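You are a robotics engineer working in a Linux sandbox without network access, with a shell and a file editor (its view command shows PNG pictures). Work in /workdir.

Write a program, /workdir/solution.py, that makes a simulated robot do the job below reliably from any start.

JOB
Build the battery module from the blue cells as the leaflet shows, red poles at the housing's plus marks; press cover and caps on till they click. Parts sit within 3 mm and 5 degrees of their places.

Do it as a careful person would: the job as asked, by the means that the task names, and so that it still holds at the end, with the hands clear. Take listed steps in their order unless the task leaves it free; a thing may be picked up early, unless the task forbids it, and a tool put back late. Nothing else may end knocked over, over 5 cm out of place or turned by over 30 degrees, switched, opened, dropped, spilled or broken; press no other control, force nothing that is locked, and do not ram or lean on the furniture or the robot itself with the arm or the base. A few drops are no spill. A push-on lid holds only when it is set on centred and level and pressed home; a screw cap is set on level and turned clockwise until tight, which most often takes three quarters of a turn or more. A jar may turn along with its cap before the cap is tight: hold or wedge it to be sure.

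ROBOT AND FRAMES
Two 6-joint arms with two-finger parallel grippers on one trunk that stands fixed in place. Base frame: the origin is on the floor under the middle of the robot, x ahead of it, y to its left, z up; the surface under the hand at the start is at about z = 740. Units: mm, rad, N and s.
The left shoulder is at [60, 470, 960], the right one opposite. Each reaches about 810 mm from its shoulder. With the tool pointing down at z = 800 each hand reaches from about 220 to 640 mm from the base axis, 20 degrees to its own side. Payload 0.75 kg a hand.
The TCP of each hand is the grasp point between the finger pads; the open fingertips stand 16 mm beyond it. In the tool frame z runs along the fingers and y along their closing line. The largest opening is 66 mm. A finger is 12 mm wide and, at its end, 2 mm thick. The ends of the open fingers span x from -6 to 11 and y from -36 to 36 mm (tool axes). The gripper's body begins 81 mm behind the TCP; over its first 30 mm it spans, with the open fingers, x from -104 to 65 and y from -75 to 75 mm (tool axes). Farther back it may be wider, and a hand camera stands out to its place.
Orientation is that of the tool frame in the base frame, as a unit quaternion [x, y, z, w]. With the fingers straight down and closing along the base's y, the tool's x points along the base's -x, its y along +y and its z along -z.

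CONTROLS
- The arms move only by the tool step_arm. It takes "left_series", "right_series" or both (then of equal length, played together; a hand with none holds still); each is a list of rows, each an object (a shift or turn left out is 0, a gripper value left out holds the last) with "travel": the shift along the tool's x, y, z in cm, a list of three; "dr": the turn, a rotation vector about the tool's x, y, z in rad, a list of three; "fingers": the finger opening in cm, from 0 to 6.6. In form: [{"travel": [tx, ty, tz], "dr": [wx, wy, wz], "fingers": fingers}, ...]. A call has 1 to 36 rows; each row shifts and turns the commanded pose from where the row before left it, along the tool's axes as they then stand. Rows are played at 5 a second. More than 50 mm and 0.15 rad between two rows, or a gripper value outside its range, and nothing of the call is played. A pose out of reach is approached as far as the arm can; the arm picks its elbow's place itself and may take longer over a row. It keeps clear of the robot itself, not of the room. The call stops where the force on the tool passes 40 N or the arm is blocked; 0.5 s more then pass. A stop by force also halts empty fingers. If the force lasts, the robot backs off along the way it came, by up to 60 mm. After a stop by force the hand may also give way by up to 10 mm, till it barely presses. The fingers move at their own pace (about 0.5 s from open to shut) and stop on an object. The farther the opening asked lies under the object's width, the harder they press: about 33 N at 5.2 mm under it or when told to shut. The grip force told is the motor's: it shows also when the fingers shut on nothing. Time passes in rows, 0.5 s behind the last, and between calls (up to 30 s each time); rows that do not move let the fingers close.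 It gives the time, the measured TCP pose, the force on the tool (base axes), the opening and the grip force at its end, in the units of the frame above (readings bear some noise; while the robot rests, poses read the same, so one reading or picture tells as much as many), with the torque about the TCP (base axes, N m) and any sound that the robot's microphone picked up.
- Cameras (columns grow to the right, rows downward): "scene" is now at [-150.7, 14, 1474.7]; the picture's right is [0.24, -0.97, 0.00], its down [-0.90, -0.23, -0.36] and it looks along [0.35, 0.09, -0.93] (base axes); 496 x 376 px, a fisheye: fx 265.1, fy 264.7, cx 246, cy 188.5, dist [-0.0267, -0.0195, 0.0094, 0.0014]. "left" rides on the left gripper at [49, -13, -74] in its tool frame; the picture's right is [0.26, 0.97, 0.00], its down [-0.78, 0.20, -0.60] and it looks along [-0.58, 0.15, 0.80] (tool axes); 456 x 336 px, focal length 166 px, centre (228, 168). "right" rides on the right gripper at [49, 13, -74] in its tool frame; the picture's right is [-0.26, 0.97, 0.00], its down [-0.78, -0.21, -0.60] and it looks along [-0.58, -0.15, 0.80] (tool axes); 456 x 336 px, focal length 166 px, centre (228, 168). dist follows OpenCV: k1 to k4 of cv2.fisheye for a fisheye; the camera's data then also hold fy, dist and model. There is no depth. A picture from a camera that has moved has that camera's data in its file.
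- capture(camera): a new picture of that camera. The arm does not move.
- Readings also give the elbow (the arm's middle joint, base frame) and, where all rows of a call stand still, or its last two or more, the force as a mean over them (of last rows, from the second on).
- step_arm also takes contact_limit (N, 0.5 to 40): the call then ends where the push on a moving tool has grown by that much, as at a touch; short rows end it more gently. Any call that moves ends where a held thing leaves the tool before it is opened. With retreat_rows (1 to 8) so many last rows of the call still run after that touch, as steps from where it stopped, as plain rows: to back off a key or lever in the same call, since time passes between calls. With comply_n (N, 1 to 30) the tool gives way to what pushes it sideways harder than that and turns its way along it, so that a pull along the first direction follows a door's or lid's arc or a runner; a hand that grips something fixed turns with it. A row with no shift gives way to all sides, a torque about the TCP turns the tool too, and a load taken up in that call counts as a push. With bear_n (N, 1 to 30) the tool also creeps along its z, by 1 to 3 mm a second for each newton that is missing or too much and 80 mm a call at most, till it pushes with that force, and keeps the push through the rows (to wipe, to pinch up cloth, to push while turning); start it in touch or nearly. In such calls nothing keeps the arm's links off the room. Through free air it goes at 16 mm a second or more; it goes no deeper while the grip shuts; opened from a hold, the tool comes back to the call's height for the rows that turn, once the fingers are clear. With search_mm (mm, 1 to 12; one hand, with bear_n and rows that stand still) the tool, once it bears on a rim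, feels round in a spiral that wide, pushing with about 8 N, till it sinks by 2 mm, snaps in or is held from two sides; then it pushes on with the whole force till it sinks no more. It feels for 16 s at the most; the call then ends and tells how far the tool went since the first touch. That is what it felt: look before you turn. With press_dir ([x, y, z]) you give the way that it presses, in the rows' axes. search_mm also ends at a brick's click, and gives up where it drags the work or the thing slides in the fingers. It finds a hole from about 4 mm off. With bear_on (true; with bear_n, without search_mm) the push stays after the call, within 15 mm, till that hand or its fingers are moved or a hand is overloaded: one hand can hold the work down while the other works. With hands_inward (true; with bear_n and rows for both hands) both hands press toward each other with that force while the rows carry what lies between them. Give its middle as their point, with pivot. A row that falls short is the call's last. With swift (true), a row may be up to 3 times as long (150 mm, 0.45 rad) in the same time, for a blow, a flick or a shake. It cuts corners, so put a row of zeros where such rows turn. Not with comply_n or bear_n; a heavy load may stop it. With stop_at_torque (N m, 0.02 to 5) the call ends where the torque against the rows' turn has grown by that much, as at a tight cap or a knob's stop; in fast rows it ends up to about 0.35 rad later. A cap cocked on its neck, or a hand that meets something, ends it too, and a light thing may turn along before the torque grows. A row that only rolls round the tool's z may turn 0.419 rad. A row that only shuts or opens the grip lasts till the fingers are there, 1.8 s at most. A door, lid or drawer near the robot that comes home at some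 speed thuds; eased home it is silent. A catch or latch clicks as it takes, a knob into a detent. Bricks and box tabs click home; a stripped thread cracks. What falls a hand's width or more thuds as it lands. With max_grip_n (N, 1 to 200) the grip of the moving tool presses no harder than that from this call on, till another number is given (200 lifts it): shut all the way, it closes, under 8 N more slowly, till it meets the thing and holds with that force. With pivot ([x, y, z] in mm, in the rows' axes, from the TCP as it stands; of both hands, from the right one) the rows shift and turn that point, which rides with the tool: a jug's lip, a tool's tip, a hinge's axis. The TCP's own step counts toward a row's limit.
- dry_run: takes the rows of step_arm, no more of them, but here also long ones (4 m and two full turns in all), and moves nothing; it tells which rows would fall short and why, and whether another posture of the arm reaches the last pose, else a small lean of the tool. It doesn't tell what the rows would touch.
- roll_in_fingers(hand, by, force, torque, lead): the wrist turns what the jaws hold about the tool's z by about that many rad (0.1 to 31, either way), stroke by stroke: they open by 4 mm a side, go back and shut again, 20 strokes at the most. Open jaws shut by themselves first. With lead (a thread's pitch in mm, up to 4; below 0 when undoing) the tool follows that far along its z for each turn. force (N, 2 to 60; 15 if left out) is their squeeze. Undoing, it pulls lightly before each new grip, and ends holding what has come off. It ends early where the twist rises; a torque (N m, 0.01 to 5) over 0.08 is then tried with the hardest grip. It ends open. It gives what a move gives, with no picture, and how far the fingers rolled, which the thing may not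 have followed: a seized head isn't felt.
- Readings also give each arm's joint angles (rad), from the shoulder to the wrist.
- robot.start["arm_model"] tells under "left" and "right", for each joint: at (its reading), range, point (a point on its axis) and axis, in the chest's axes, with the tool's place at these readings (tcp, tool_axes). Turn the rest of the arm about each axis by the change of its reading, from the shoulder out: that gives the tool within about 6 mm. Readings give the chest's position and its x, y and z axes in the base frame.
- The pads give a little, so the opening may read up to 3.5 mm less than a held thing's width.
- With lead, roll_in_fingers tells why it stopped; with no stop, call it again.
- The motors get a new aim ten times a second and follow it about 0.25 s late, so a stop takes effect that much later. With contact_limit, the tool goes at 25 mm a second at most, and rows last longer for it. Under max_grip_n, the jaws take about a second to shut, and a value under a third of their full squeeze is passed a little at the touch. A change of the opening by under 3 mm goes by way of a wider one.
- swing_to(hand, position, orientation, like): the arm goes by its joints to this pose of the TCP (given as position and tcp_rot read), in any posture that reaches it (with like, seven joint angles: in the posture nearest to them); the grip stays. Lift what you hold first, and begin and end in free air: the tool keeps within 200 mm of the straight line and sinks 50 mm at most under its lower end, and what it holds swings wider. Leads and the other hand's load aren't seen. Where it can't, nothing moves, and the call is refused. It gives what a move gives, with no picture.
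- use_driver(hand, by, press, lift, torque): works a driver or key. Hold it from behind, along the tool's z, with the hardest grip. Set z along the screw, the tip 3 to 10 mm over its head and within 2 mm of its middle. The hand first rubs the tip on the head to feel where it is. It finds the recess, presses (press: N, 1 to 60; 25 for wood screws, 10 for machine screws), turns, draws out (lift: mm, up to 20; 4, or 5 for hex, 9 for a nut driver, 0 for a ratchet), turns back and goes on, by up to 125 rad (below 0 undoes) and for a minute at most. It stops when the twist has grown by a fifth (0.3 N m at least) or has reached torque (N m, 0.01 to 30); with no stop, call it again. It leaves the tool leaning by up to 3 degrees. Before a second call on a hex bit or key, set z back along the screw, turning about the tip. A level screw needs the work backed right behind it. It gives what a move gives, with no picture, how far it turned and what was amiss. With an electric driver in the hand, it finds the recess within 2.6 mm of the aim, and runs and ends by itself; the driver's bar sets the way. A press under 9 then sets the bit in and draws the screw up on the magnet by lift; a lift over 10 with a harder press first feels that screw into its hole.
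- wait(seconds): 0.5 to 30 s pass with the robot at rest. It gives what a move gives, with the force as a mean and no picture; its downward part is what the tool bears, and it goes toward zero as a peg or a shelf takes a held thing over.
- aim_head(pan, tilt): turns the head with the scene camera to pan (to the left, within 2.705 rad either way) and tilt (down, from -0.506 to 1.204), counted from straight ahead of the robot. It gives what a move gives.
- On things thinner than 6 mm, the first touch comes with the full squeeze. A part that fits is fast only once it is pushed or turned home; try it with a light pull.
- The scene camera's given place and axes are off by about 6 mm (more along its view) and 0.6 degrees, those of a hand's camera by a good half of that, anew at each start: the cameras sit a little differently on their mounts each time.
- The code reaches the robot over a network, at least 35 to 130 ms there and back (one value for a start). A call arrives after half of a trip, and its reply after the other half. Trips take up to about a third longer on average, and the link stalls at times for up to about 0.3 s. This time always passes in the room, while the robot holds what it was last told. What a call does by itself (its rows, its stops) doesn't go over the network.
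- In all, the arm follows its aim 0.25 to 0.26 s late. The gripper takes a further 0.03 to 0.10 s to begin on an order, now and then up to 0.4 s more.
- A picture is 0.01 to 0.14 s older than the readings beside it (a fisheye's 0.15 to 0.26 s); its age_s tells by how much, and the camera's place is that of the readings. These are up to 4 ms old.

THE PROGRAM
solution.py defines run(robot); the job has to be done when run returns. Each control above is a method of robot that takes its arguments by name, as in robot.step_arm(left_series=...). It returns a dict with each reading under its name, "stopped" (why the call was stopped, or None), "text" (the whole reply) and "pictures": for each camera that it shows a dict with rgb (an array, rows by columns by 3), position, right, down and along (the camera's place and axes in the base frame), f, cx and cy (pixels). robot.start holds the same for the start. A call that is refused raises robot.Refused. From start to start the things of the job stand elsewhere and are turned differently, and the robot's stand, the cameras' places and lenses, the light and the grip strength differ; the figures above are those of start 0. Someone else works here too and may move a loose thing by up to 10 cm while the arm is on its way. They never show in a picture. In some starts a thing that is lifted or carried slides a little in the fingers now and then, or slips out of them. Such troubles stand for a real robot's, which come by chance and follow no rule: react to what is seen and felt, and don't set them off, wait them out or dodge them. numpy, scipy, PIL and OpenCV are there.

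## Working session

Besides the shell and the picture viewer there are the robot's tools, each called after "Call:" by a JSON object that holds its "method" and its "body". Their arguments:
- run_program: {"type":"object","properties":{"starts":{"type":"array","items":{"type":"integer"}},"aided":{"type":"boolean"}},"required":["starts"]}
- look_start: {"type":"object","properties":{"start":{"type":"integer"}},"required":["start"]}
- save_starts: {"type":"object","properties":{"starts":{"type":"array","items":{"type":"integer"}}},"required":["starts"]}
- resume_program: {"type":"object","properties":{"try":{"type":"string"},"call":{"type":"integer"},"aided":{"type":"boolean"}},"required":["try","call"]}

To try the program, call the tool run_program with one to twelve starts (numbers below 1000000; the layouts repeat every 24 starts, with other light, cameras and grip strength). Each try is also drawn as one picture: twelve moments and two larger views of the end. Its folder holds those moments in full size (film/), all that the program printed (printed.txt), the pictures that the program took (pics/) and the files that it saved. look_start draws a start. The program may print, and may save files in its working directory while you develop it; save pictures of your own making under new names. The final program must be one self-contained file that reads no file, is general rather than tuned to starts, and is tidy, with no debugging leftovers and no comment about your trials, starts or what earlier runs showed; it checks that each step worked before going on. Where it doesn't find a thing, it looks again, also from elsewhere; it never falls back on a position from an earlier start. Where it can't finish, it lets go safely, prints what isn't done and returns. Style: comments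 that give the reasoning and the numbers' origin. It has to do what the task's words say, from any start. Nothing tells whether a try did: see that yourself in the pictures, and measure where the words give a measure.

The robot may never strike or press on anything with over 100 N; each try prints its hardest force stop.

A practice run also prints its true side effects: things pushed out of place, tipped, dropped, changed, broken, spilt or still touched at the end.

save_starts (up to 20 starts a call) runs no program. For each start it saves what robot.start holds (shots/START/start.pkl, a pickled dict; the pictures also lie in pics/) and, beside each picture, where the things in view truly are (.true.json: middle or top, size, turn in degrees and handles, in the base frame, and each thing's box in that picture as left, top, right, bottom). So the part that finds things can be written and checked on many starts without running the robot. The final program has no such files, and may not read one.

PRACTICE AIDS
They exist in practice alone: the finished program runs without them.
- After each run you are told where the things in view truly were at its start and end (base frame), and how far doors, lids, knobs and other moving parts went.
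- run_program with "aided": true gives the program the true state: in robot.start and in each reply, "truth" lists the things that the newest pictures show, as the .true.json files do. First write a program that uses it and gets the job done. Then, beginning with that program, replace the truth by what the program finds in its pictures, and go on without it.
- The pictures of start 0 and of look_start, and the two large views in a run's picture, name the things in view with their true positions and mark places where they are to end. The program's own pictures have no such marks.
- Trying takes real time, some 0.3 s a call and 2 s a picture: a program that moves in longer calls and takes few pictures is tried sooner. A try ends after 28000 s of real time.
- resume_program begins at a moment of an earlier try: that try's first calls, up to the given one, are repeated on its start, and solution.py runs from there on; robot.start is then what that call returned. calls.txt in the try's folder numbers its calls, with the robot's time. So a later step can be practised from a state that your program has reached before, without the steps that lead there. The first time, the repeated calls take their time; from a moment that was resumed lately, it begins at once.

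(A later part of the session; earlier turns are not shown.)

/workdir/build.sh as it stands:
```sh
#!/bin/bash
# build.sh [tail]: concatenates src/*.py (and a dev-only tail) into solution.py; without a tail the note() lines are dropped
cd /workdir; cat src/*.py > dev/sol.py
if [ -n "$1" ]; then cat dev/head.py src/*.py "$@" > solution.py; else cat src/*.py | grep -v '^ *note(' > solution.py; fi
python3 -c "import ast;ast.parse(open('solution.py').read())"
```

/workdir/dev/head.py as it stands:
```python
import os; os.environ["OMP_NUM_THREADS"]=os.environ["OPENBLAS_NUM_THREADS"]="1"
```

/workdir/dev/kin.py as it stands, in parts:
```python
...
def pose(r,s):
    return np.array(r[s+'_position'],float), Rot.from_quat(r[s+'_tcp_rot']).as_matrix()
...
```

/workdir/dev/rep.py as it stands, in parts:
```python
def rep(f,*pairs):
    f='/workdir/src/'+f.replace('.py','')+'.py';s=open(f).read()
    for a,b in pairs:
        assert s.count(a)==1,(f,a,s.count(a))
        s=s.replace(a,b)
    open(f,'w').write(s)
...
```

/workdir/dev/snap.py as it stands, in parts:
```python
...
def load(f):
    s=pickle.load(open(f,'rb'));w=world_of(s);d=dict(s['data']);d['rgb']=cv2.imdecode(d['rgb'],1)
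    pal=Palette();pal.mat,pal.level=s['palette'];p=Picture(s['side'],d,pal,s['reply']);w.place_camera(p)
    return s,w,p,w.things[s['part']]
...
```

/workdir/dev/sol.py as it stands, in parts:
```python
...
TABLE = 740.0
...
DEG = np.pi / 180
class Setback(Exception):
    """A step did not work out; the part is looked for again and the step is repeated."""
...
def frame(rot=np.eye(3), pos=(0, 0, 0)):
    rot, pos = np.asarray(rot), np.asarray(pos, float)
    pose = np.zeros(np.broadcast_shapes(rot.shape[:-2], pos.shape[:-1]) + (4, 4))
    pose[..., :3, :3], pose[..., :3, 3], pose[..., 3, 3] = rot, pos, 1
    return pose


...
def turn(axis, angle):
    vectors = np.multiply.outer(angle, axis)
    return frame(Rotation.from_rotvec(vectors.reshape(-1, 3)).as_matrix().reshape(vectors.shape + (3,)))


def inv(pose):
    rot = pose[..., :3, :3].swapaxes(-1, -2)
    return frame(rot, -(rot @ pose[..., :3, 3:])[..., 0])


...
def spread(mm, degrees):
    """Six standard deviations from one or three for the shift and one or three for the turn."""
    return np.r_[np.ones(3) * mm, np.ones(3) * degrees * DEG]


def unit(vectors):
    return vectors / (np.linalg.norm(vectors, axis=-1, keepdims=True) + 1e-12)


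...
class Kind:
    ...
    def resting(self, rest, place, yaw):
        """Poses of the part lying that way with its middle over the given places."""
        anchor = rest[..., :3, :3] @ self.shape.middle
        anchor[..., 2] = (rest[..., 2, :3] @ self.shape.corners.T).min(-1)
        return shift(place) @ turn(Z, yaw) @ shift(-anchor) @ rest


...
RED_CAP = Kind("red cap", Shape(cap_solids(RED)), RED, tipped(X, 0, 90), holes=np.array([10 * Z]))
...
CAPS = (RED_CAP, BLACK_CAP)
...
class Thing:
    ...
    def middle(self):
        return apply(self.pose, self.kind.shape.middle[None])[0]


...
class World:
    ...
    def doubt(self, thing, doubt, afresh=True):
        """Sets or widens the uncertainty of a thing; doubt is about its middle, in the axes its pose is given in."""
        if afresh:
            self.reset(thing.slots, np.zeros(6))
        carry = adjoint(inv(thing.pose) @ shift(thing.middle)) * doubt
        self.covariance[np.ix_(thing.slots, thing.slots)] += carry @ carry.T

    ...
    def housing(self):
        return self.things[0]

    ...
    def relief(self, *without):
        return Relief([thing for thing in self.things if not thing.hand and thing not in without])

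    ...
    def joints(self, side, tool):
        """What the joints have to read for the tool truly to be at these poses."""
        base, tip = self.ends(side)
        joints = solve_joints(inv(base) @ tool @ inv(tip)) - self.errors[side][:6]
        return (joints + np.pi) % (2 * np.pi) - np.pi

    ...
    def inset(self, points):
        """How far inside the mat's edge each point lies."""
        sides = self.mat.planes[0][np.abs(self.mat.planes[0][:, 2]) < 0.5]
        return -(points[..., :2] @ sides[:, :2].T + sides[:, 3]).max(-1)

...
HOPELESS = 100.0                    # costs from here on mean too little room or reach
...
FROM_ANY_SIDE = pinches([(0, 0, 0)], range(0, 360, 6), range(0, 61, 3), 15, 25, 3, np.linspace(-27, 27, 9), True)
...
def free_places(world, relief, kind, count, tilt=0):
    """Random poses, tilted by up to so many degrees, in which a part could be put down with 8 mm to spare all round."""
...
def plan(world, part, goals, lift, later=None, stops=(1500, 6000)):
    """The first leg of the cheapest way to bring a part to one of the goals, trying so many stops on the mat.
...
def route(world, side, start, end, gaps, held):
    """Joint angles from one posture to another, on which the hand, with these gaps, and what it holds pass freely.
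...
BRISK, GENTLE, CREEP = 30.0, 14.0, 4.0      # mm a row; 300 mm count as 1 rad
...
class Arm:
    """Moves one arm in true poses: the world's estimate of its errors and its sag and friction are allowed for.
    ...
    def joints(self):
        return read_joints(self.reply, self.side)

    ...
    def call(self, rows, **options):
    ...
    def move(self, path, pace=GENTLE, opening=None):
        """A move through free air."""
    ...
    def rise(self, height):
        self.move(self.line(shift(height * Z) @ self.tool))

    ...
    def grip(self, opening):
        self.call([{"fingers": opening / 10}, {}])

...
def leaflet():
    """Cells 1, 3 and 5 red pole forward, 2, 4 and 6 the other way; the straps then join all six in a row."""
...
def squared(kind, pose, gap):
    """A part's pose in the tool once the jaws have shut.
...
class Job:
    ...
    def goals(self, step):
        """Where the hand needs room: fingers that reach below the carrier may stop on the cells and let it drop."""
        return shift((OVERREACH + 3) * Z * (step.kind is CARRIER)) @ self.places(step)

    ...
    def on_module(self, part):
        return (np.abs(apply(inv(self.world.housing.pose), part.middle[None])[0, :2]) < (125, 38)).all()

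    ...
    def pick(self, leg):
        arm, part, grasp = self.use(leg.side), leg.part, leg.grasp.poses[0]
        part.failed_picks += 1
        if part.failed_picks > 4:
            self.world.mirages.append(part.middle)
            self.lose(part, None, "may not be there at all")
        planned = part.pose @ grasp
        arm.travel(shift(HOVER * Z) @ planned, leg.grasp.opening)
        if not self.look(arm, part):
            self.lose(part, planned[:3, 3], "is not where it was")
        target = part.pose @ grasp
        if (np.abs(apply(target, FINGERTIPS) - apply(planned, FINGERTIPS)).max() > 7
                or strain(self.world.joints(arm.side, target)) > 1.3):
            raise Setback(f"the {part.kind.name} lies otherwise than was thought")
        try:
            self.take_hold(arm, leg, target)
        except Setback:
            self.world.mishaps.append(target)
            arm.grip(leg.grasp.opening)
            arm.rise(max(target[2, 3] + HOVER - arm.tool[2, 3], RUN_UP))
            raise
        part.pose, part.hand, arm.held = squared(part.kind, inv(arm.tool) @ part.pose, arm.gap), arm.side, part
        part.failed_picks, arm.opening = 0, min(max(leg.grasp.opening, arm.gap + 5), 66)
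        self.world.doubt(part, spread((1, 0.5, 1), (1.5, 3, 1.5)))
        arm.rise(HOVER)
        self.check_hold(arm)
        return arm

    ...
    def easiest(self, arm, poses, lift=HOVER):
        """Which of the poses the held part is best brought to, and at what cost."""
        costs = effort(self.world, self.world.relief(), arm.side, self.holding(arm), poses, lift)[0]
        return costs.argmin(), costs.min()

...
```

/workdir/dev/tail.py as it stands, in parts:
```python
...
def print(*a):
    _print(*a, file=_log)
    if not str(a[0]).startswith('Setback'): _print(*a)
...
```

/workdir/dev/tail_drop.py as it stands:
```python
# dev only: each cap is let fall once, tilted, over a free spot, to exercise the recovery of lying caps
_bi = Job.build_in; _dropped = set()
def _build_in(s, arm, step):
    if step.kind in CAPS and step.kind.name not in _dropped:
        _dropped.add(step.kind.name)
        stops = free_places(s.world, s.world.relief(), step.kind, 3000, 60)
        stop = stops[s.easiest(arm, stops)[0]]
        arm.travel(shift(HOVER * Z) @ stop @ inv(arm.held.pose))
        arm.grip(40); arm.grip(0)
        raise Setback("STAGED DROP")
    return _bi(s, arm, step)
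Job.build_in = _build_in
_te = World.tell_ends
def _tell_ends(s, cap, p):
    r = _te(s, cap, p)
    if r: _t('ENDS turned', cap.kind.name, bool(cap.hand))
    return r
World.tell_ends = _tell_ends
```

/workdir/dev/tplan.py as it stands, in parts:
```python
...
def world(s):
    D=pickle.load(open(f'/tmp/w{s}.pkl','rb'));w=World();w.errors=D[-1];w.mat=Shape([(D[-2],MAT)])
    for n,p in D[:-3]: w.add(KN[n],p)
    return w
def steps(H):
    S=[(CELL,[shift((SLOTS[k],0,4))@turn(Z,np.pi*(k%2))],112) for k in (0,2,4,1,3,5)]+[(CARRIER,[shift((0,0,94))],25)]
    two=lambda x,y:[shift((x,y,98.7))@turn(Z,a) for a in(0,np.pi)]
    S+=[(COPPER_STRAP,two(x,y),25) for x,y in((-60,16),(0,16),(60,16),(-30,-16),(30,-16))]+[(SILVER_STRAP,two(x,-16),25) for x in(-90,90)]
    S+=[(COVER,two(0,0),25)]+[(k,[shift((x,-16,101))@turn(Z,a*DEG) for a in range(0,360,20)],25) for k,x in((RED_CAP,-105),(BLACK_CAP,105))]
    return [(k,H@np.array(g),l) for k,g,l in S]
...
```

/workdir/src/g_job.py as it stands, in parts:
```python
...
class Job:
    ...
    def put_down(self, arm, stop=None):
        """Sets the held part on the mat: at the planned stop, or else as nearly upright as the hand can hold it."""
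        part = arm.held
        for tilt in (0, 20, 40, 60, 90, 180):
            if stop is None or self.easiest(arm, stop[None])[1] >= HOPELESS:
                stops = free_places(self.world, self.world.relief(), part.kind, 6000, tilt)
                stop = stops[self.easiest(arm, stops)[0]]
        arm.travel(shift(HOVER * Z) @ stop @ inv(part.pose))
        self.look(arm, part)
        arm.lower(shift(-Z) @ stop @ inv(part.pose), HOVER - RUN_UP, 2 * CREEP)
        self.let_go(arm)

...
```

```bash
cd /workdir/dev; cat > /tmp/e.py <<'E'
from rep import rep
rep('e_plans',('''    """A small part can be pinched however it lies, wherever the fingers pass it; a standing one also by its top."""
''','''    """A small part can be pinched however it lies, wherever the fingers pass it; a standing one also by its top.

    The lean counts from the part's own upright, so that one that has toppled is held in a way that helps to right it.
    """
'''),
("""    grasps = replace(FROM_ANY_SIDE, poses=inv(part.pose) @ tools, costs=np.r_[costs, costs + 6])
""","""    poses = inv(part.pose) @ tools
    own_lean, lean = (np.arccos(np.clip(-pose[:, 2, 2], -1, 1)) / (40 * DEG) for pose in (poses, tools))
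    grasps = replace(FROM_ANY_SIDE, poses=poses, costs=np.r_[costs, costs + 6] + own_lean ** 2 - lean ** 2)
"""))
rep('g_job',('''class Job:
''','''def toppled(cap):
    """The pose in which a cap comes to rest on the mat: on an end unless it leans by over 38 degrees, else on its side."""
    axis = cap.pose[:3, 2]
    rest = unit(axis * ((0, 0, 1) if abs(axis[2]) > np.cos(38 * DEG) else (1, 1, 0)))
    tipping = turn(unit(np.cross(axis, rest)), np.arccos(min(axis @ rest, 1)))
    return cap.kind.resting(tipping @ frame(cap.pose[:3, :3]), (*cap.middle[:2], TABLE), 0)


class Job:
'''),
("""        self.world.doubt(part, spread(1, 1.5))
        arm.grip(arm.opening)
""","""        if part.kind in CAPS and not self.on_module(part):
            part.pose = toppled(part)
        self.world.doubt(part, spread(1, 1.5))
        arm.grip(arm.opening)
"""))
rep('g_job',("The pose in which a cap comes to rest on the mat: on an end unless it leans by over 38 degrees, else on its side.","How a cap comes to rest on the mat: on an end, or on its side if it leans by over 38 degrees."))
E
PYTHONPATH=. python3 /tmp/e.py; cat ../src/*.py > sol.py; grep -n "def unit" -A3 ../src/a_geometry.py; grep -n "def turn" -A8 ../src/a_geometry.py; cat > t40.py <<'E'
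from snap import *
import time
s,w,p,c=load(sorted(glob.glob('/workdir/runs/026_start280/snap102.pkl'))[0])
class R:
    start={}
class A(Job):
    def __init__(s): s.world=w;s.steps=leaflet()
j=A();step=j.steps[-2]
class Ar: pass
for kind,rest,xy in [(RED_CAP,turn(X,np.pi),(635,340)),(RED_CAP,turn(X,np.pi),(330,50)),(RED_CAP,turn(X,np.pi),(400,-250)),(RED_CAP,turn(X,np.pi/2),(330,100)),(RED_CAP,turn(X,np.pi/2),(600,-250)),(RED_CAP,turn(X,np.pi/2),(330,-100))]:
    c.pose=kind.resting(rest,(*xy,TABLE),w.rng.uniform(0,6));out=[]
    for k in range(5):
        t=time.time();leg=plan(w,c,j.goals(step),step.lift)
        out.append(f"[up{c.pose[2,2]:.1f} {leg.side[0]} cost{leg.cost:.0f} lean{np.degrees(np.arccos(-leg.grasp.poses[0,2,2])):.0f} rough{int(leg.grasp.rough)} home{int(leg.home)} stop{int(leg.stop is not None)}")
        if leg.home: break
        arm=Ar();arm.side=leg.side;arm.gap=15.5;arm.opening=leg.grasp.opening;arm.held=c;c.hand=leg.side;c.pose=squared(kind,inv(leg.grasp.poses[0]),15.5);stop=leg.stop
        for tilt in (0,20,40,60,90,180):
            if stop is None or j.easiest(arm,stop[None])[1]>=HOPELESS:
                stops=free_places(w,w.relief(),kind,6000,tilt);stop=stops[j.easiest(arm,stops)[0]]
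        c.hand=None;c.pose=stop;out.append(f"put tilt {np.degrees(np.arccos(min(stop[2,2],1))):.0f}]");c.pose=toppled(c)
    print(xy,*out,flush=True)
E
OMP_NUM_THREADS=1 python3 t40.py
```

```text
81:def unit(vectors):
82-    return vectors / (np.linalg.norm(vectors, axis=-1, keepdims=True) + 1e-12)
83-
84-
46:def turn(axis, angle):
47-    vectors = np.multiply.outer(angle, axis)
48-    return frame(Rotation.from_rotvec(vectors.reshape(-1, 3)).as_matrix().reshape(vectors.shape + (3,)))
49-
50-
51-def inv(pose):
52-    rot = pose[..., :3, :3].swapaxes(-1, -2)
53-    return frame(rot, -(rot @ pose[..., :3, 3:])[..., 0])
54-
(635, 340) [up-1.0 l cost32 lean126 rough1 home0 stop0 put tilt 86] [up-0.0 l cost28 lean61 rough1 home0 stop0 put tilt 20] [up1.0 l cost0 lean0 rough0 home1 stop0
(330, 50) [up-1.0 l cost32 lean126 rough1 home0 stop0 put tilt 152] [up-1.0 l cost32 lean126 rough1 home0 stop0 put tilt 87] [up-0.0 l cost14 lean56 rough1 home0 stop1 put tilt 0] [up1.0 l cost0 lean0 rough0 home1 stop0
(400, -250) [up-1.0 r cost32 lean126 rough1 home0 stop0 put tilt 87] [up-0.0 r cost6 lean38 rough0 home0 stop1 put tilt 0] [up1.0 l cost1 lean22 rough0 home1 stop0
(330, 100) [up0.0 l cost8 lean39 rough1 home0 stop1 put tilt 0] [up1.0 l cost0 lean0 rough0 home1 stop0
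(600, -250) [up0.0 r cost10 lean55 rough1 home0 stop1 put tilt 0] [up1.0 r cost6 lean38 rough0 home1 stop0
(330, -100) [up0.0 r cost28 lean64 rough1 home0 stop0 put tilt 20] [up1.0 l cost4 lean38 rough0 home1 stop0
```

```bash
cd /workdir; sed -i 's/for tilt in (0, 20, 40, 60, 90, 180):/for tilt in (0, 20, 40, 60, 90, 120, 180):/' src/g_job.py; python3 - <<'E'
s=open('dev/tail_drop.py').read()
s=s.replace("        stop = stops[s.easiest(arm, stops)[0]]","        stops = stops[(s.world.inset(stops[:, :3, 3]) > 100) & (abs(stops[:, 1, 3] - s.world.housing.middle[1]) < 230) & (stops[:, 2, 2] < 0.8)]\n        stop = stops[s.easiest(arm, stops)[0]]").replace('3000, 60','30000, 60')
open('dev/tail_drop.py','w').write(s)
E
./build.sh dev/tail.py dev/tail_drop.py
```

```text
(no output)
```

Call:
{"method": "run_program", "body": {"starts": [277,279,280,283,284,285,286,287], "aided": true}}

```text
start 277: the program ran to its end; ended at 1069 s after 416 calls; force stops 0; side effects: none; picture: runs/027_start277/film.png
truly, at the start (base frame, mm): blue cell middle [342.0, 115.0, 759.0], turned -175.0 degrees; blue cell middle [316.0, 249.0, 791.0], turned 134.0 degrees; blue cell middle [460.0, 333.0, 797.0], turned -19.0 degrees; blue cell middle [540.0, 146.0, 783.0], turned -120.0 degrees; blue cell middle [535.0, 305.0, 797.0], turned 90.0 degrees; blue cell middle [535.0, 390.0, 797.0], turned -90.0 degrees; busbar carrier middle [566.0, -319.0, 761.0], turned -87.0 degrees; copper strap middle [372.0, 120.0, 745.0], turned -177.0 degrees; copper strap middle [393.0, -311.0, 745.0], turned -34.0 degrees; copper strap middle [326.0, -463.0, 745.0], turned -177.0 degrees; copper strap middle [340.0, 25.0, 745.0], turned 55.0 degrees; copper strap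 middle [406.0, -409.0, 745.0], turned -20.0 degrees; silver strap middle [396.0, -245.0, 745.0], turned 80.0 degrees; silver strap middle [323.0, -201.0, 745.0], turned -128.0 degrees; busbar cover middle [483.0, -252.0, 748.0], turned -89.0 degrees; red pole cap middle [576.0, 42.0, 750.0], turned 5.0 degrees
truly, at the end (base frame, mm): blue cell middle [485.0, -45.0, 801.0], turned -90.0 degrees; blue cell middle [484.0, 75.0, 801.0], turned -90.0 degrees; blue cell middle [484.0, 44.0, 801.0], turned 91.0 degrees; blue cell middle [485.0, -75.0, 801.0], turned 90.0 degrees; blue cell middle [484.0, -16.0, 801.0], turned 90.0 degrees; blue cell middle [485.0, 14.0, 801.0], turned -90.0 degrees; busbar carrier middle [484.0, 0.0, 849.0], turned -89.0 degrees; copper strap middle [499.0, 60.0, 850.0], turned -90.0 degrees; silver strap middle [468.0, 90.0, 850.0], turned 91.0 degrees; busbar cover middle [484.0, 0.0, 852.0], turned -89.0 degrees; red pole cap middle [467.0, 104.0, 857.0], turned 114.0 degrees; black pole cap middle [470.0, -106.0, 857.0], turned 113.0 degrees; mica strip middle [340.0, 715.0, 751.0], turned -89.0 degrees; mica strip middle [425.0, 715.0, 751.0], turned -90.0 degrees
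The module is built.

start 279: the program ran to its end; ended at 1245 s after 474 calls; force stops 0; side effects: none; picture: runs/027_start279/film.png
truly, at the start (base frame, mm): blue cell middle [390.0, 263.0, 797.0], turned -128.0 degrees; blue cell middle [245.0, 408.0, 753.0], turned -167.0 degrees; blue cell middle [403.0, 417.0, 797.0], turned -26.0 degrees; blue cell middle [485.0, 320.0, 797.0], turned -90.0 degrees; blue cell middle [526.0, 461.0, 797.0], turned 98.0 degrees; blue cell middle [630.0, 476.0, 791.0], turned -19.0 degrees; busbar carrier middle [527.0, -200.0, 761.0], turned -90.0 degrees; copper strap middle [444.0, -108.0, 745.0], turned -153.0 degrees; copper strap middle [386.0, -185.0, 745.0], turned 78.0 degrees; copper strap middle [322.0, 25.0, 745.0], turned -171.0 degrees; copper strap middle [539.0, 42.0, 745.0], turned 138.0 degrees; copper strap middle [251.0, 27.0, 745.0], turned 103.0 degrees; silver strap middle [316.0, 128.0, 745.0], turned 119.0 degrees; silver strap middle [296.0, -37.0, 745.0], turned -104.0 degrees; busbar cover middle [332.0, -321.0, 748.0], turned -56.0 degrees; black pole cap middle [371.0, 65.0, 750.0], turned 118.0 degrees
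truly, at the end (base frame, mm): blue cell middle [436.0, 84.0, 801.0], turned 90.0 degrees; blue cell middle [436.0, 24.0, 801.0], turned 90.0 degrees; blue cell middle [436.0, 114.0, 801.0], turned -90.0 degrees; blue cell middle [436.0, 54.0, 801.0], turned -90.0 degrees; blue cell middle [436.0, 174.0, 801.0], turned -90.0 degrees; blue cell middle [436.0, 144.0, 801.0], turned 90.0 degrees; busbar carrier middle [436.0, 98.0, 849.0], turned -89.0 degrees; silver strap middle [421.0, 8.0, 850.0], turned 92.0 degrees; busbar cover middle [436.0, 98.0, 852.0], turned -89.0 degrees; black pole cap middle [422.0, -7.0, 857.0], turned 134.0 degrees; mica strip middle [290.0, 815.0, 751.0], turned -89.0 degrees; mica strip middle [375.0, 815.0, 751.0], turned -90.0 degrees
The module is built.

start 280: the program ran to its end; ended at 1156 s after 454 calls; force stops 0; side effects: none; picture: runs/027_start280/film.png
truly, at the start (base frame, mm): blue cell middle [298.0, 98.0, 791.0], turned -171.0 degrees; blue cell middle [252.0, 287.0, 791.0], turned -155.0 degrees; blue cell middle [258.0, 465.0, 791.0], turned -12.0 degrees; blue cell middle [468.0, 205.0, 783.0], turned -91.0 degrees; blue cell middle [485.0, 355.0, 797.0], turned 90.0 degrees; blue cell middle [485.0, 440.0, 797.0], turned -90.0 degrees; busbar carrier middle [502.0, -215.0, 758.0], turned -93.0 degrees; copper strap middle [352.0, -203.0, 745.0], turned 115.0 degrees; copper strap middle [394.0, -428.0, 745.0], turned -111.0 degrees; copper strap middle [252.0, -300.0, 745.0], turned 15.0 degrees; copper strap middle [271.0, -114.0, 745.0], turned 135.0 degrees; silver strap middle [552.0, 110.0, 745.0], turned -163.0 degrees; silver strap middle [499.0, -374.0, 745.0],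 turned -27.0 degrees; busbar cover middle [425.0, -240.0, 748.0], turned -90.0 degrees; red pole cap middle [513.0, 7.0, 750.0], turned -116.0 degrees; black pole cap middle [309.0, -20.0, 750.0], turned -67.0 degrees
truly, at the end (base frame, mm): blue cell middle [435.0, 124.0, 801.0], turned -89.0 degrees; blue cell middle [435.0, 65.0, 801.0], turned -90.0 degrees; blue cell middle [435.0, 35.0, 801.0], turned 90.0 degrees; blue cell middle [435.0, -25.0, 801.0], turned 90.0 degrees; blue cell middle [435.0, 4.0, 801.0], turned -90.0 degrees; blue cell middle [435.0, 95.0, 801.0], turned 90.0 degrees; busbar carrier middle [434.0, 50.0, 849.0], turned -89.0 degrees; silver strap middle [418.0, 140.0, 850.0], turned 92.0 degrees; busbar cover middle [434.0, 50.0, 852.0], turned -89.0 degrees; red pole cap middle [417.0, 155.0, 857.0], turned 31.0 degrees; black pole cap middle [420.0, -55.0, 857.0], turned 100.0 degrees; mica strip middle [290.0, 765.0, 751.0], turned -89.0 degrees; mica strip middle [375.0, 765.0, 751.0], turned -90.0 degrees
The module is built.

start 283: the program ran to its end; ended at 1281 s after 503 calls; force stops 0; side effects: none; picture: runs/027_start283/film.png
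truly, at the start (base frame, mm): blue cell middle [313.0, 264.0, 791.0], turned 8.0 degrees; blue cell middle [395.0, 255.0, 797.0], turned -90.0 degrees; blue cell middle [476.0, 490.0, 791.0], turned 12.0 degrees; blue cell middle [535.0, 170.0, 797.0], turned -90.0 degrees; blue cell middle [535.0, 255.0, 797.0], turned 90.0 degrees; blue cell middle [666.0, 439.0, 791.0], turned -1.0 degrees; busbar carrier middle [380.0, -494.0, 750.0], turned 1.0 degrees; copper strap middle [572.0, -76.0, 745.0], turned 74.0 degrees; copper strap middle [510.0, -205.0, 745.0], turned 20.0 degrees; copper strap middle [330.0, -457.0, 746.0], turned -130.0 degrees; copper strap middle [314.0, -361.0, 745.0], turned -120.0 degrees; copper strap middle [424.0, -311.0, 745.0], turned 134.0 degrees; silver strap middle [341.0, -264.0, 745.0], turned -103.0 degrees; silver strap middle [343.0, 0.0, 745.0], turned -143.0 degrees; busbar cover middle [507.0, -325.0, 748.0], turned -89.0 degrees; red pole cap middle [345.0, 84.0, 750.0], turned -25.0 degrees
truly, at the end (base frame, mm): blue cell middle [485.0, -5.0, 801.0], turned 90.0 degrees; blue cell middle [486.0, -35.0, 801.0], turned -90.0 degrees; blue cell middle [486.0, -94.0, 801.0], turned -90.0 degrees; blue cell middle [485.0, 26.0, 801.0], turned -90.0 degrees; blue cell middle [486.0, -64.0, 801.0], turned 90.0 degrees; blue cell middle [486.0, -124.0, 801.0], turned 90.0 degrees; busbar carrier middle [485.0, -49.0, 849.0], turned -89.0 degrees; busbar cover middle [485.0, -49.0, 852.0], turned -89.0 degrees; black pole cap middle [471.0, -154.0, 857.0], turned 45.0 degrees; mica strip middle [340.0, 665.0, 751.0], turned -89.0 degrees; mica strip middle [425.0, 665.0, 751.0], turned -90.0 degrees; end block middle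 [340.0, 840.0, 756.0], turned -90.0 degrees
The module is built.

start 284: the program ran to its end; ended at 1303 s after 516 calls; force stops 0; side effects: none; picture: runs/027_start284/film.png
truly, at the start (base frame, mm): blue cell middle [345.0, 320.0, 797.0], turned -90.0 degrees; blue cell middle [268.0, 438.0, 791.0], turned -178.0 degrees; blue cell middle [341.0, 581.0, 791.0], turned -139.0 degrees; blue cell middle [587.0, 297.0, 753.0], turned 168.0 degrees; blue cell middle [594.0, 388.0, 791.0], turned 89.0 degrees; blue cell middle [522.0, 593.0, 791.0], turned -96.0 degrees; busbar carrier middle [361.0, -351.0, 749.0], turned -3.0 degrees; copper strap middle [482.0, -72.0, 745.0], turned 18.0 degrees; copper strap middle [261.0, -165.0, 745.0], turned 178.0 degrees; copper strap middle [507.0, -235.0, 745.0], turned 135.0 degrees; copper strap middle [272.0, -17.0, 745.0], turned -142.0 degrees; copper strap middle [339.0, 185.0, 745.0], turned 121.0 degrees; silver strap middle [534.0, 45.0, 745.0], turned -158.0 degrees; silver strap middle [268.0, 201.0, 745.0], turned 161.0 degrees; busbar cover middle [372.0, -207.0, 748.0], turned -72.0 degrees; red pole cap middle [324.0, -76.0, 750.0], turned 123.0 degrees
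truly, at the end (base frame, mm): blue cell middle [435.0, 146.0, 801.0], turned 90.0 degrees; blue cell middle [434.0, 56.0, 801.0], turned -91.0 degrees; blue cell middle [435.0, 116.0, 801.0], turned -91.0 degrees; blue cell middle [434.0, 26.0, 801.0], turned 90.0 degrees; blue cell middle [435.0, 176.0, 801.0], turned -90.0 degrees; blue cell middle [435.0, 86.0, 801.0], turned 89.0 degrees; busbar carrier middle [434.0, 100.0, 849.0], turned -91.0 degrees; silver strap middle [417.0, 11.0, 850.0], turned -91.0 degrees; busbar cover middle [434.0, 100.0, 852.0], turned -91.0 degrees; black pole cap middle [416.0, -4.0, 857.0], turned -93.0 degrees; mica strip middle [290.0, 815.0, 751.0], turned -89.0 degrees; mica strip middle [375.0, 815.0, 751.0], turned -89.0 degrees
The module is built.

start 285: the program ran to its end; ended at 1166 s after 482 calls; force stops 0; side effects: none; picture: runs/027_start285/film.png
truly, at the start (base frame, mm): blue cell middle [320.0, 390.0, 791.0], turned 89.0 degrees; blue cell middle [395.0, 455.0, 797.0], turned -90.0 degrees; blue cell middle [311.0, 515.0, 791.0], turned 26.0 degrees; blue cell middle [586.0, 261.0, 791.0], turned -115.0 degrees; blue cell middle [518.0, 407.0, 797.0], turned -105.0 degrees; blue cell middle [535.0, 540.0, 797.0], turned -90.0 degrees; busbar carrier middle [372.0, -236.0, 749.0], turned 76.0 degrees; copper strap middle [555.0, -120.0, 745.0], turned 110.0 degrees; copper strap middle [314.0, -239.0, 745.0], turned -135.0 degrees; copper strap middle [429.0, -266.0, 745.0], turned 36.0 degrees; copper strap middle [364.0, 191.0, 745.0], turned 15.0 degrees; copper strap middle [322.0, 148.0, 745.0], turned -169.0 degrees; silver strap middle [579.0, 105.0, 745.0],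 turned 93.0 degrees; silver strap middle [663.0, -132.0, 745.0], turned 98.0 degrees; busbar cover middle [481.0, -144.0, 748.0], turned -89.0 degrees; red pole cap middle [387.0, -7.0, 750.0], turned -67.0 degrees
truly, at the end (base frame, mm): blue cell middle [486.0, 224.0, 801.0], turned -90.0 degrees; blue cell middle [486.0, 105.0, 801.0], turned -90.0 degrees; blue cell middle [486.0, 194.0, 801.0], turned 90.0 degrees; blue cell middle [486.0, 75.0, 801.0], turned 90.0 degrees; blue cell middle [486.0, 135.0, 801.0], turned 90.0 degrees; blue cell middle [486.0, 165.0, 801.0], turned -90.0 degrees; busbar carrier middle [486.0, 149.0, 849.0], turned -89.0 degrees; silver strap middle [470.0, 59.0, 850.0], turned 92.0 degrees; busbar cover middle [486.0, 149.0, 852.0], turned -89.0 degrees; black pole cap middle [471.0, 44.0, 857.0], turned 22.0 degrees
The module is built.

start 286: the program ran to its end; ended at 1141 s after 456 calls; force stops 0; side effects: none; picture: runs/027_start286/film.png
truly, at the start (base frame, mm): blue cell middle [468.0, 111.0, 793.0], turned 130.0 degrees; blue cell middle [301.0, 187.0, 791.0], turned -88.0 degrees; blue cell middle [274.0, 293.0, 753.0], turned 7.0 degrees; blue cell middle [569.0, 112.0, 794.0], turned -10.0 degrees; blue cell middle [566.0, 200.0, 797.0], turned -90.0 degrees; blue cell middle [535.0, 340.0, 797.0], turned -90.0 degrees; busbar carrier middle [312.0, -345.0, 749.0], turned -82.0 degrees; copper strap middle [632.0, -77.0, 745.0], turned 36.0 degrees; copper strap middle [403.0, -501.0, 745.0], turned -69.0 degrees; copper strap middle [544.0, -310.0, 745.0], turned -59.0 degrees; copper strap middle [363.0, -79.0, 745.0], turned -83.0 degrees; copper strap middle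 [347.0, -5.0, 745.0], turned 29.0 degrees; silver strap middle [331.0, -152.0, 745.0], turned -33.0 degrees; silver strap middle [384.0, -350.0, 745.0], turned -81.0 degrees; busbar cover middle [467.0, -300.0, 748.0], turned -82.0 degrees; red pole cap middle [412.0, -8.0, 750.0], turned 28.0 degrees
truly, at the end (base frame, mm): blue cell middle [486.0, -5.0, 801.0], turned 90.0 degrees; blue cell middle [486.0, 25.0, 801.0], turned -90.0 degrees; blue cell middle [486.0, -125.0, 801.0], turned 89.0 degrees; blue cell middle [486.0, -65.0, 801.0], turned 90.0 degrees; blue cell middle [486.0, -95.0, 801.0], turned -90.0 degrees; blue cell middle [486.0, -35.0, 801.0], turned -90.0 degrees; busbar carrier middle [486.0, -50.0, 849.0], turned -90.0 degrees; copper strap middle [502.0, 10.0, 850.0], turned -90.0 degrees; silver strap middle [471.0, 41.0, 850.0], turned 91.0 degrees; busbar cover middle [486.0, -50.0, 852.0], turned -90.0 degrees; red pole cap middle [470.0, 55.0, 857.0], turned -20.0 degrees; black pole cap middle [469.0, -155.0, 857.0], turned -50.0 degrees; mica strip middle [340.0, 665.0, 751.0], turned -89.0 degrees; mica strip middle [425.0, 665.0, 751.0], turned -90.0 degrees; end block middle [340.0, 840.0, 756.0], turned -90.0 degrees
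The module is built.

start 287: the program ran to its end; ended at 1194 s after 486 calls; force stops 0; side effects: none; picture: runs/027_start287/film.png
truly, at the start (base frame, mm): blue cell middle [449.0, 298.0, 797.0], turned 40.0 degrees; blue cell middle [454.0, 382.0, 797.0], turned 154.0 degrees; blue cell middle [420.0, 500.0, 791.0], turned -82.0 degrees; blue cell middle [593.0, 179.0, 791.0], turned -21.0 degrees; blue cell middle [635.0, 299.0, 791.0], turned 88.0 degrees; blue cell middle [755.0, 308.0, 791.0], turned 109.0 degrees; busbar carrier middle [335.0, -109.0, 756.0], turned -90.0 degrees; copper strap middle [317.0, -332.0, 745.0], turned -31.0 degrees; copper strap middle [374.0, -264.0, 745.0], turned -22.0 degrees; copper strap middle [357.0, -408.0, 745.0], turned 52.0 degrees; copper strap middle [359.0, -111.0, 745.0], turned 92.0 degrees; copper strap middle [602.0, -2.0, 745.0], turned 117.0 degrees; silver strap middle [589.0, -108.0, 745.0], turned 177.0 degrees; silver strap middle [361.0, 97.0, 745.0], turned -38.0 degrees; busbar cover middle [475.0, -192.0, 748.0], turned -87.0 degrees; red pole cap middle [406.0, -184.0, 750.0], turned 109.0 degrees
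truly, at the end (base frame, mm): blue cell middle [485.0, 125.0, 801.0], turned -89.0 degrees; blue cell middle [486.0, 5.0, 801.0], turned -90.0 degrees; blue cell middle [485.0, 65.0, 801.0], turned -90.0 degrees; blue cell middle [485.0, 35.0, 801.0], turned 90.0 degrees; blue cell middle [485.0, 95.0, 801.0], turned 90.0 degrees; blue cell middle [485.0, -25.0, 801.0], turned 90.0 degrees; busbar carrier middle [484.0, 50.0, 849.0], turned -90.0 degrees; silver strap middle [468.0, 140.0, 850.0], turned -87.0 degrees; busbar cover middle [484.0, 50.0, 852.0], turned -89.0 degrees; red pole cap middle [468.0, 155.0, 857.0], turned -173.0 degrees; mica strip middle [340.0, 765.0, 751.0], turned -89.0 degrees; mica strip middle [425.0, 765.0, 751.0], turned -90.0 degrees
The module is built.
```

```bash
cd /workdir; for d in runs/027*; do echo "== $d"; grep Setback $d/trace.txt | cut -c10-62 | tr '\n' '|' | sed 's/the //g; s/ cap//g; s/than was thought//g'; echo; grep -E "look#.* cap held=False" $d/trace.txt | awk '{k=$2; last[k]=$0} END{for(k in last) print last[k]}' | sed -E 's/.*look#[0-9]+ ([a-z]+) .*(true .* tilt [0-9]+).*/   \1 \2/'; done
```

```text
== runs/027_start277
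copper strap is not where it was|silver strap does not sit in its place|STAGED DROP|red lies otherwise |STAGED DROP|black lies otherwise |
   red true [-106.  -17.  111.] yaw 24 tilt 0
   black true [105. -15. 111.] yaw 23 tilt 0
== runs/027_start279
stopped in row 7 (left hand): held thing left the|STAGED DROP|red lies otherwise |red lies otherwise |STAGED DROP|
   red true [-105.  -16.  111.] yaw -12 tilt 0
   black true [106. -14. 111.] yaw 44 tilt 0
== runs/027_start280
copper strap is not where it was|STAGED DROP|STAGED DROP|black lies otherwise |
   red true [-106.  -18.  111.] yaw -59 tilt 0
   black true [104. -15. 111.] yaw 10 tilt 0
== runs/027_start283
fingers shut to 0.0 mm, not on copper strap|copper strap is not where it was|STAGED DROP|red lies otherwise |STAGED DROP|
   red true [-105.  -18.  111.] yaw -86 tilt 0
   black true [105. -15. 111.] yaw -45 tilt 0
== runs/027_start284
stopped in row 7 (left hand): held thing left the|stopped in row 7 (right hand): held thing left th|STAGED DROP|STAGED DROP|black lies otherwise |black is other way up |black does not go into its place|
   red true [-105.  -18.  111.] yaw -82 tilt 0
   black true [105. -19. 111.] yaw -3 tilt 0
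== runs/027_start285
fingers shut to 0.0 mm, not on copper strap|copper strap is not where it was|STAGED DROP|red lies otherwise |STAGED DROP|
   red true [-104.  -14.  111.] yaw -36 tilt 0
   black true [106. -14. 111.] yaw -68 tilt 0
== runs/027_start286
STAGED DROP|STAGED DROP|black lies otherwise |
   red true [-105.  -14.  111.] yaw 69 tilt 0
   black true [105. -17. 111.] yaw 40 tilt 0
== runs/027_start287
STAGED DROP|STAGED DROP|black lies otherwise |
   red true [-104.  -16.  111.] yaw -83 tilt 0
   black true [105. -16. 111.] yaw -23 tilt 0
```

```bash
cd /workdir; rm -rf /tmp/src_027; cp -r src /tmp/src_027; cat > dev/tail_drop2.py <<'E'
# dev only: carrier, cover and two cells are each let fall once at a random point of a carry, to exercise the recovery
_tv = Arm.travel; _carries = {}; _rng = np.random.default_rng(int(os.getcwd().split('start')[-1]))
_when = {'cell': (2, 7), 'carrier': (1,), 'cover': (1,)}
def _travel(s, pose, opening=None):
    if s.held:
        n = _carries[s.held.kind.name] = _carries.get(s.held.kind.name, 0) + 1
        if n in _when.get(s.held.kind.name, ()):
            path = route(s.world, s.side, s.joints, s.world.joints(s.side, pose), (s.gap, s.gap), s.held)
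            s.move(path[1:max(2, int(len(path) * _rng.uniform(0.2, 1.0)) + 1)], BRISK)
            at = (s.tool @ s.held.pose)[:3, 3] - s.world.housing.pose[:3, 3]
            s.call([{"fingers": 6.6}, {}, {}]); s.rise(30); s.grip(0)
            raise Setback(f"STAGED DROP {s.held.kind.name} {at.round()}")
    return _tv(s, pose, opening)
Arm.travel = _travel
E
./build.sh dev/tail.py dev/tail_drop2.py
```

```text
(no output)
```

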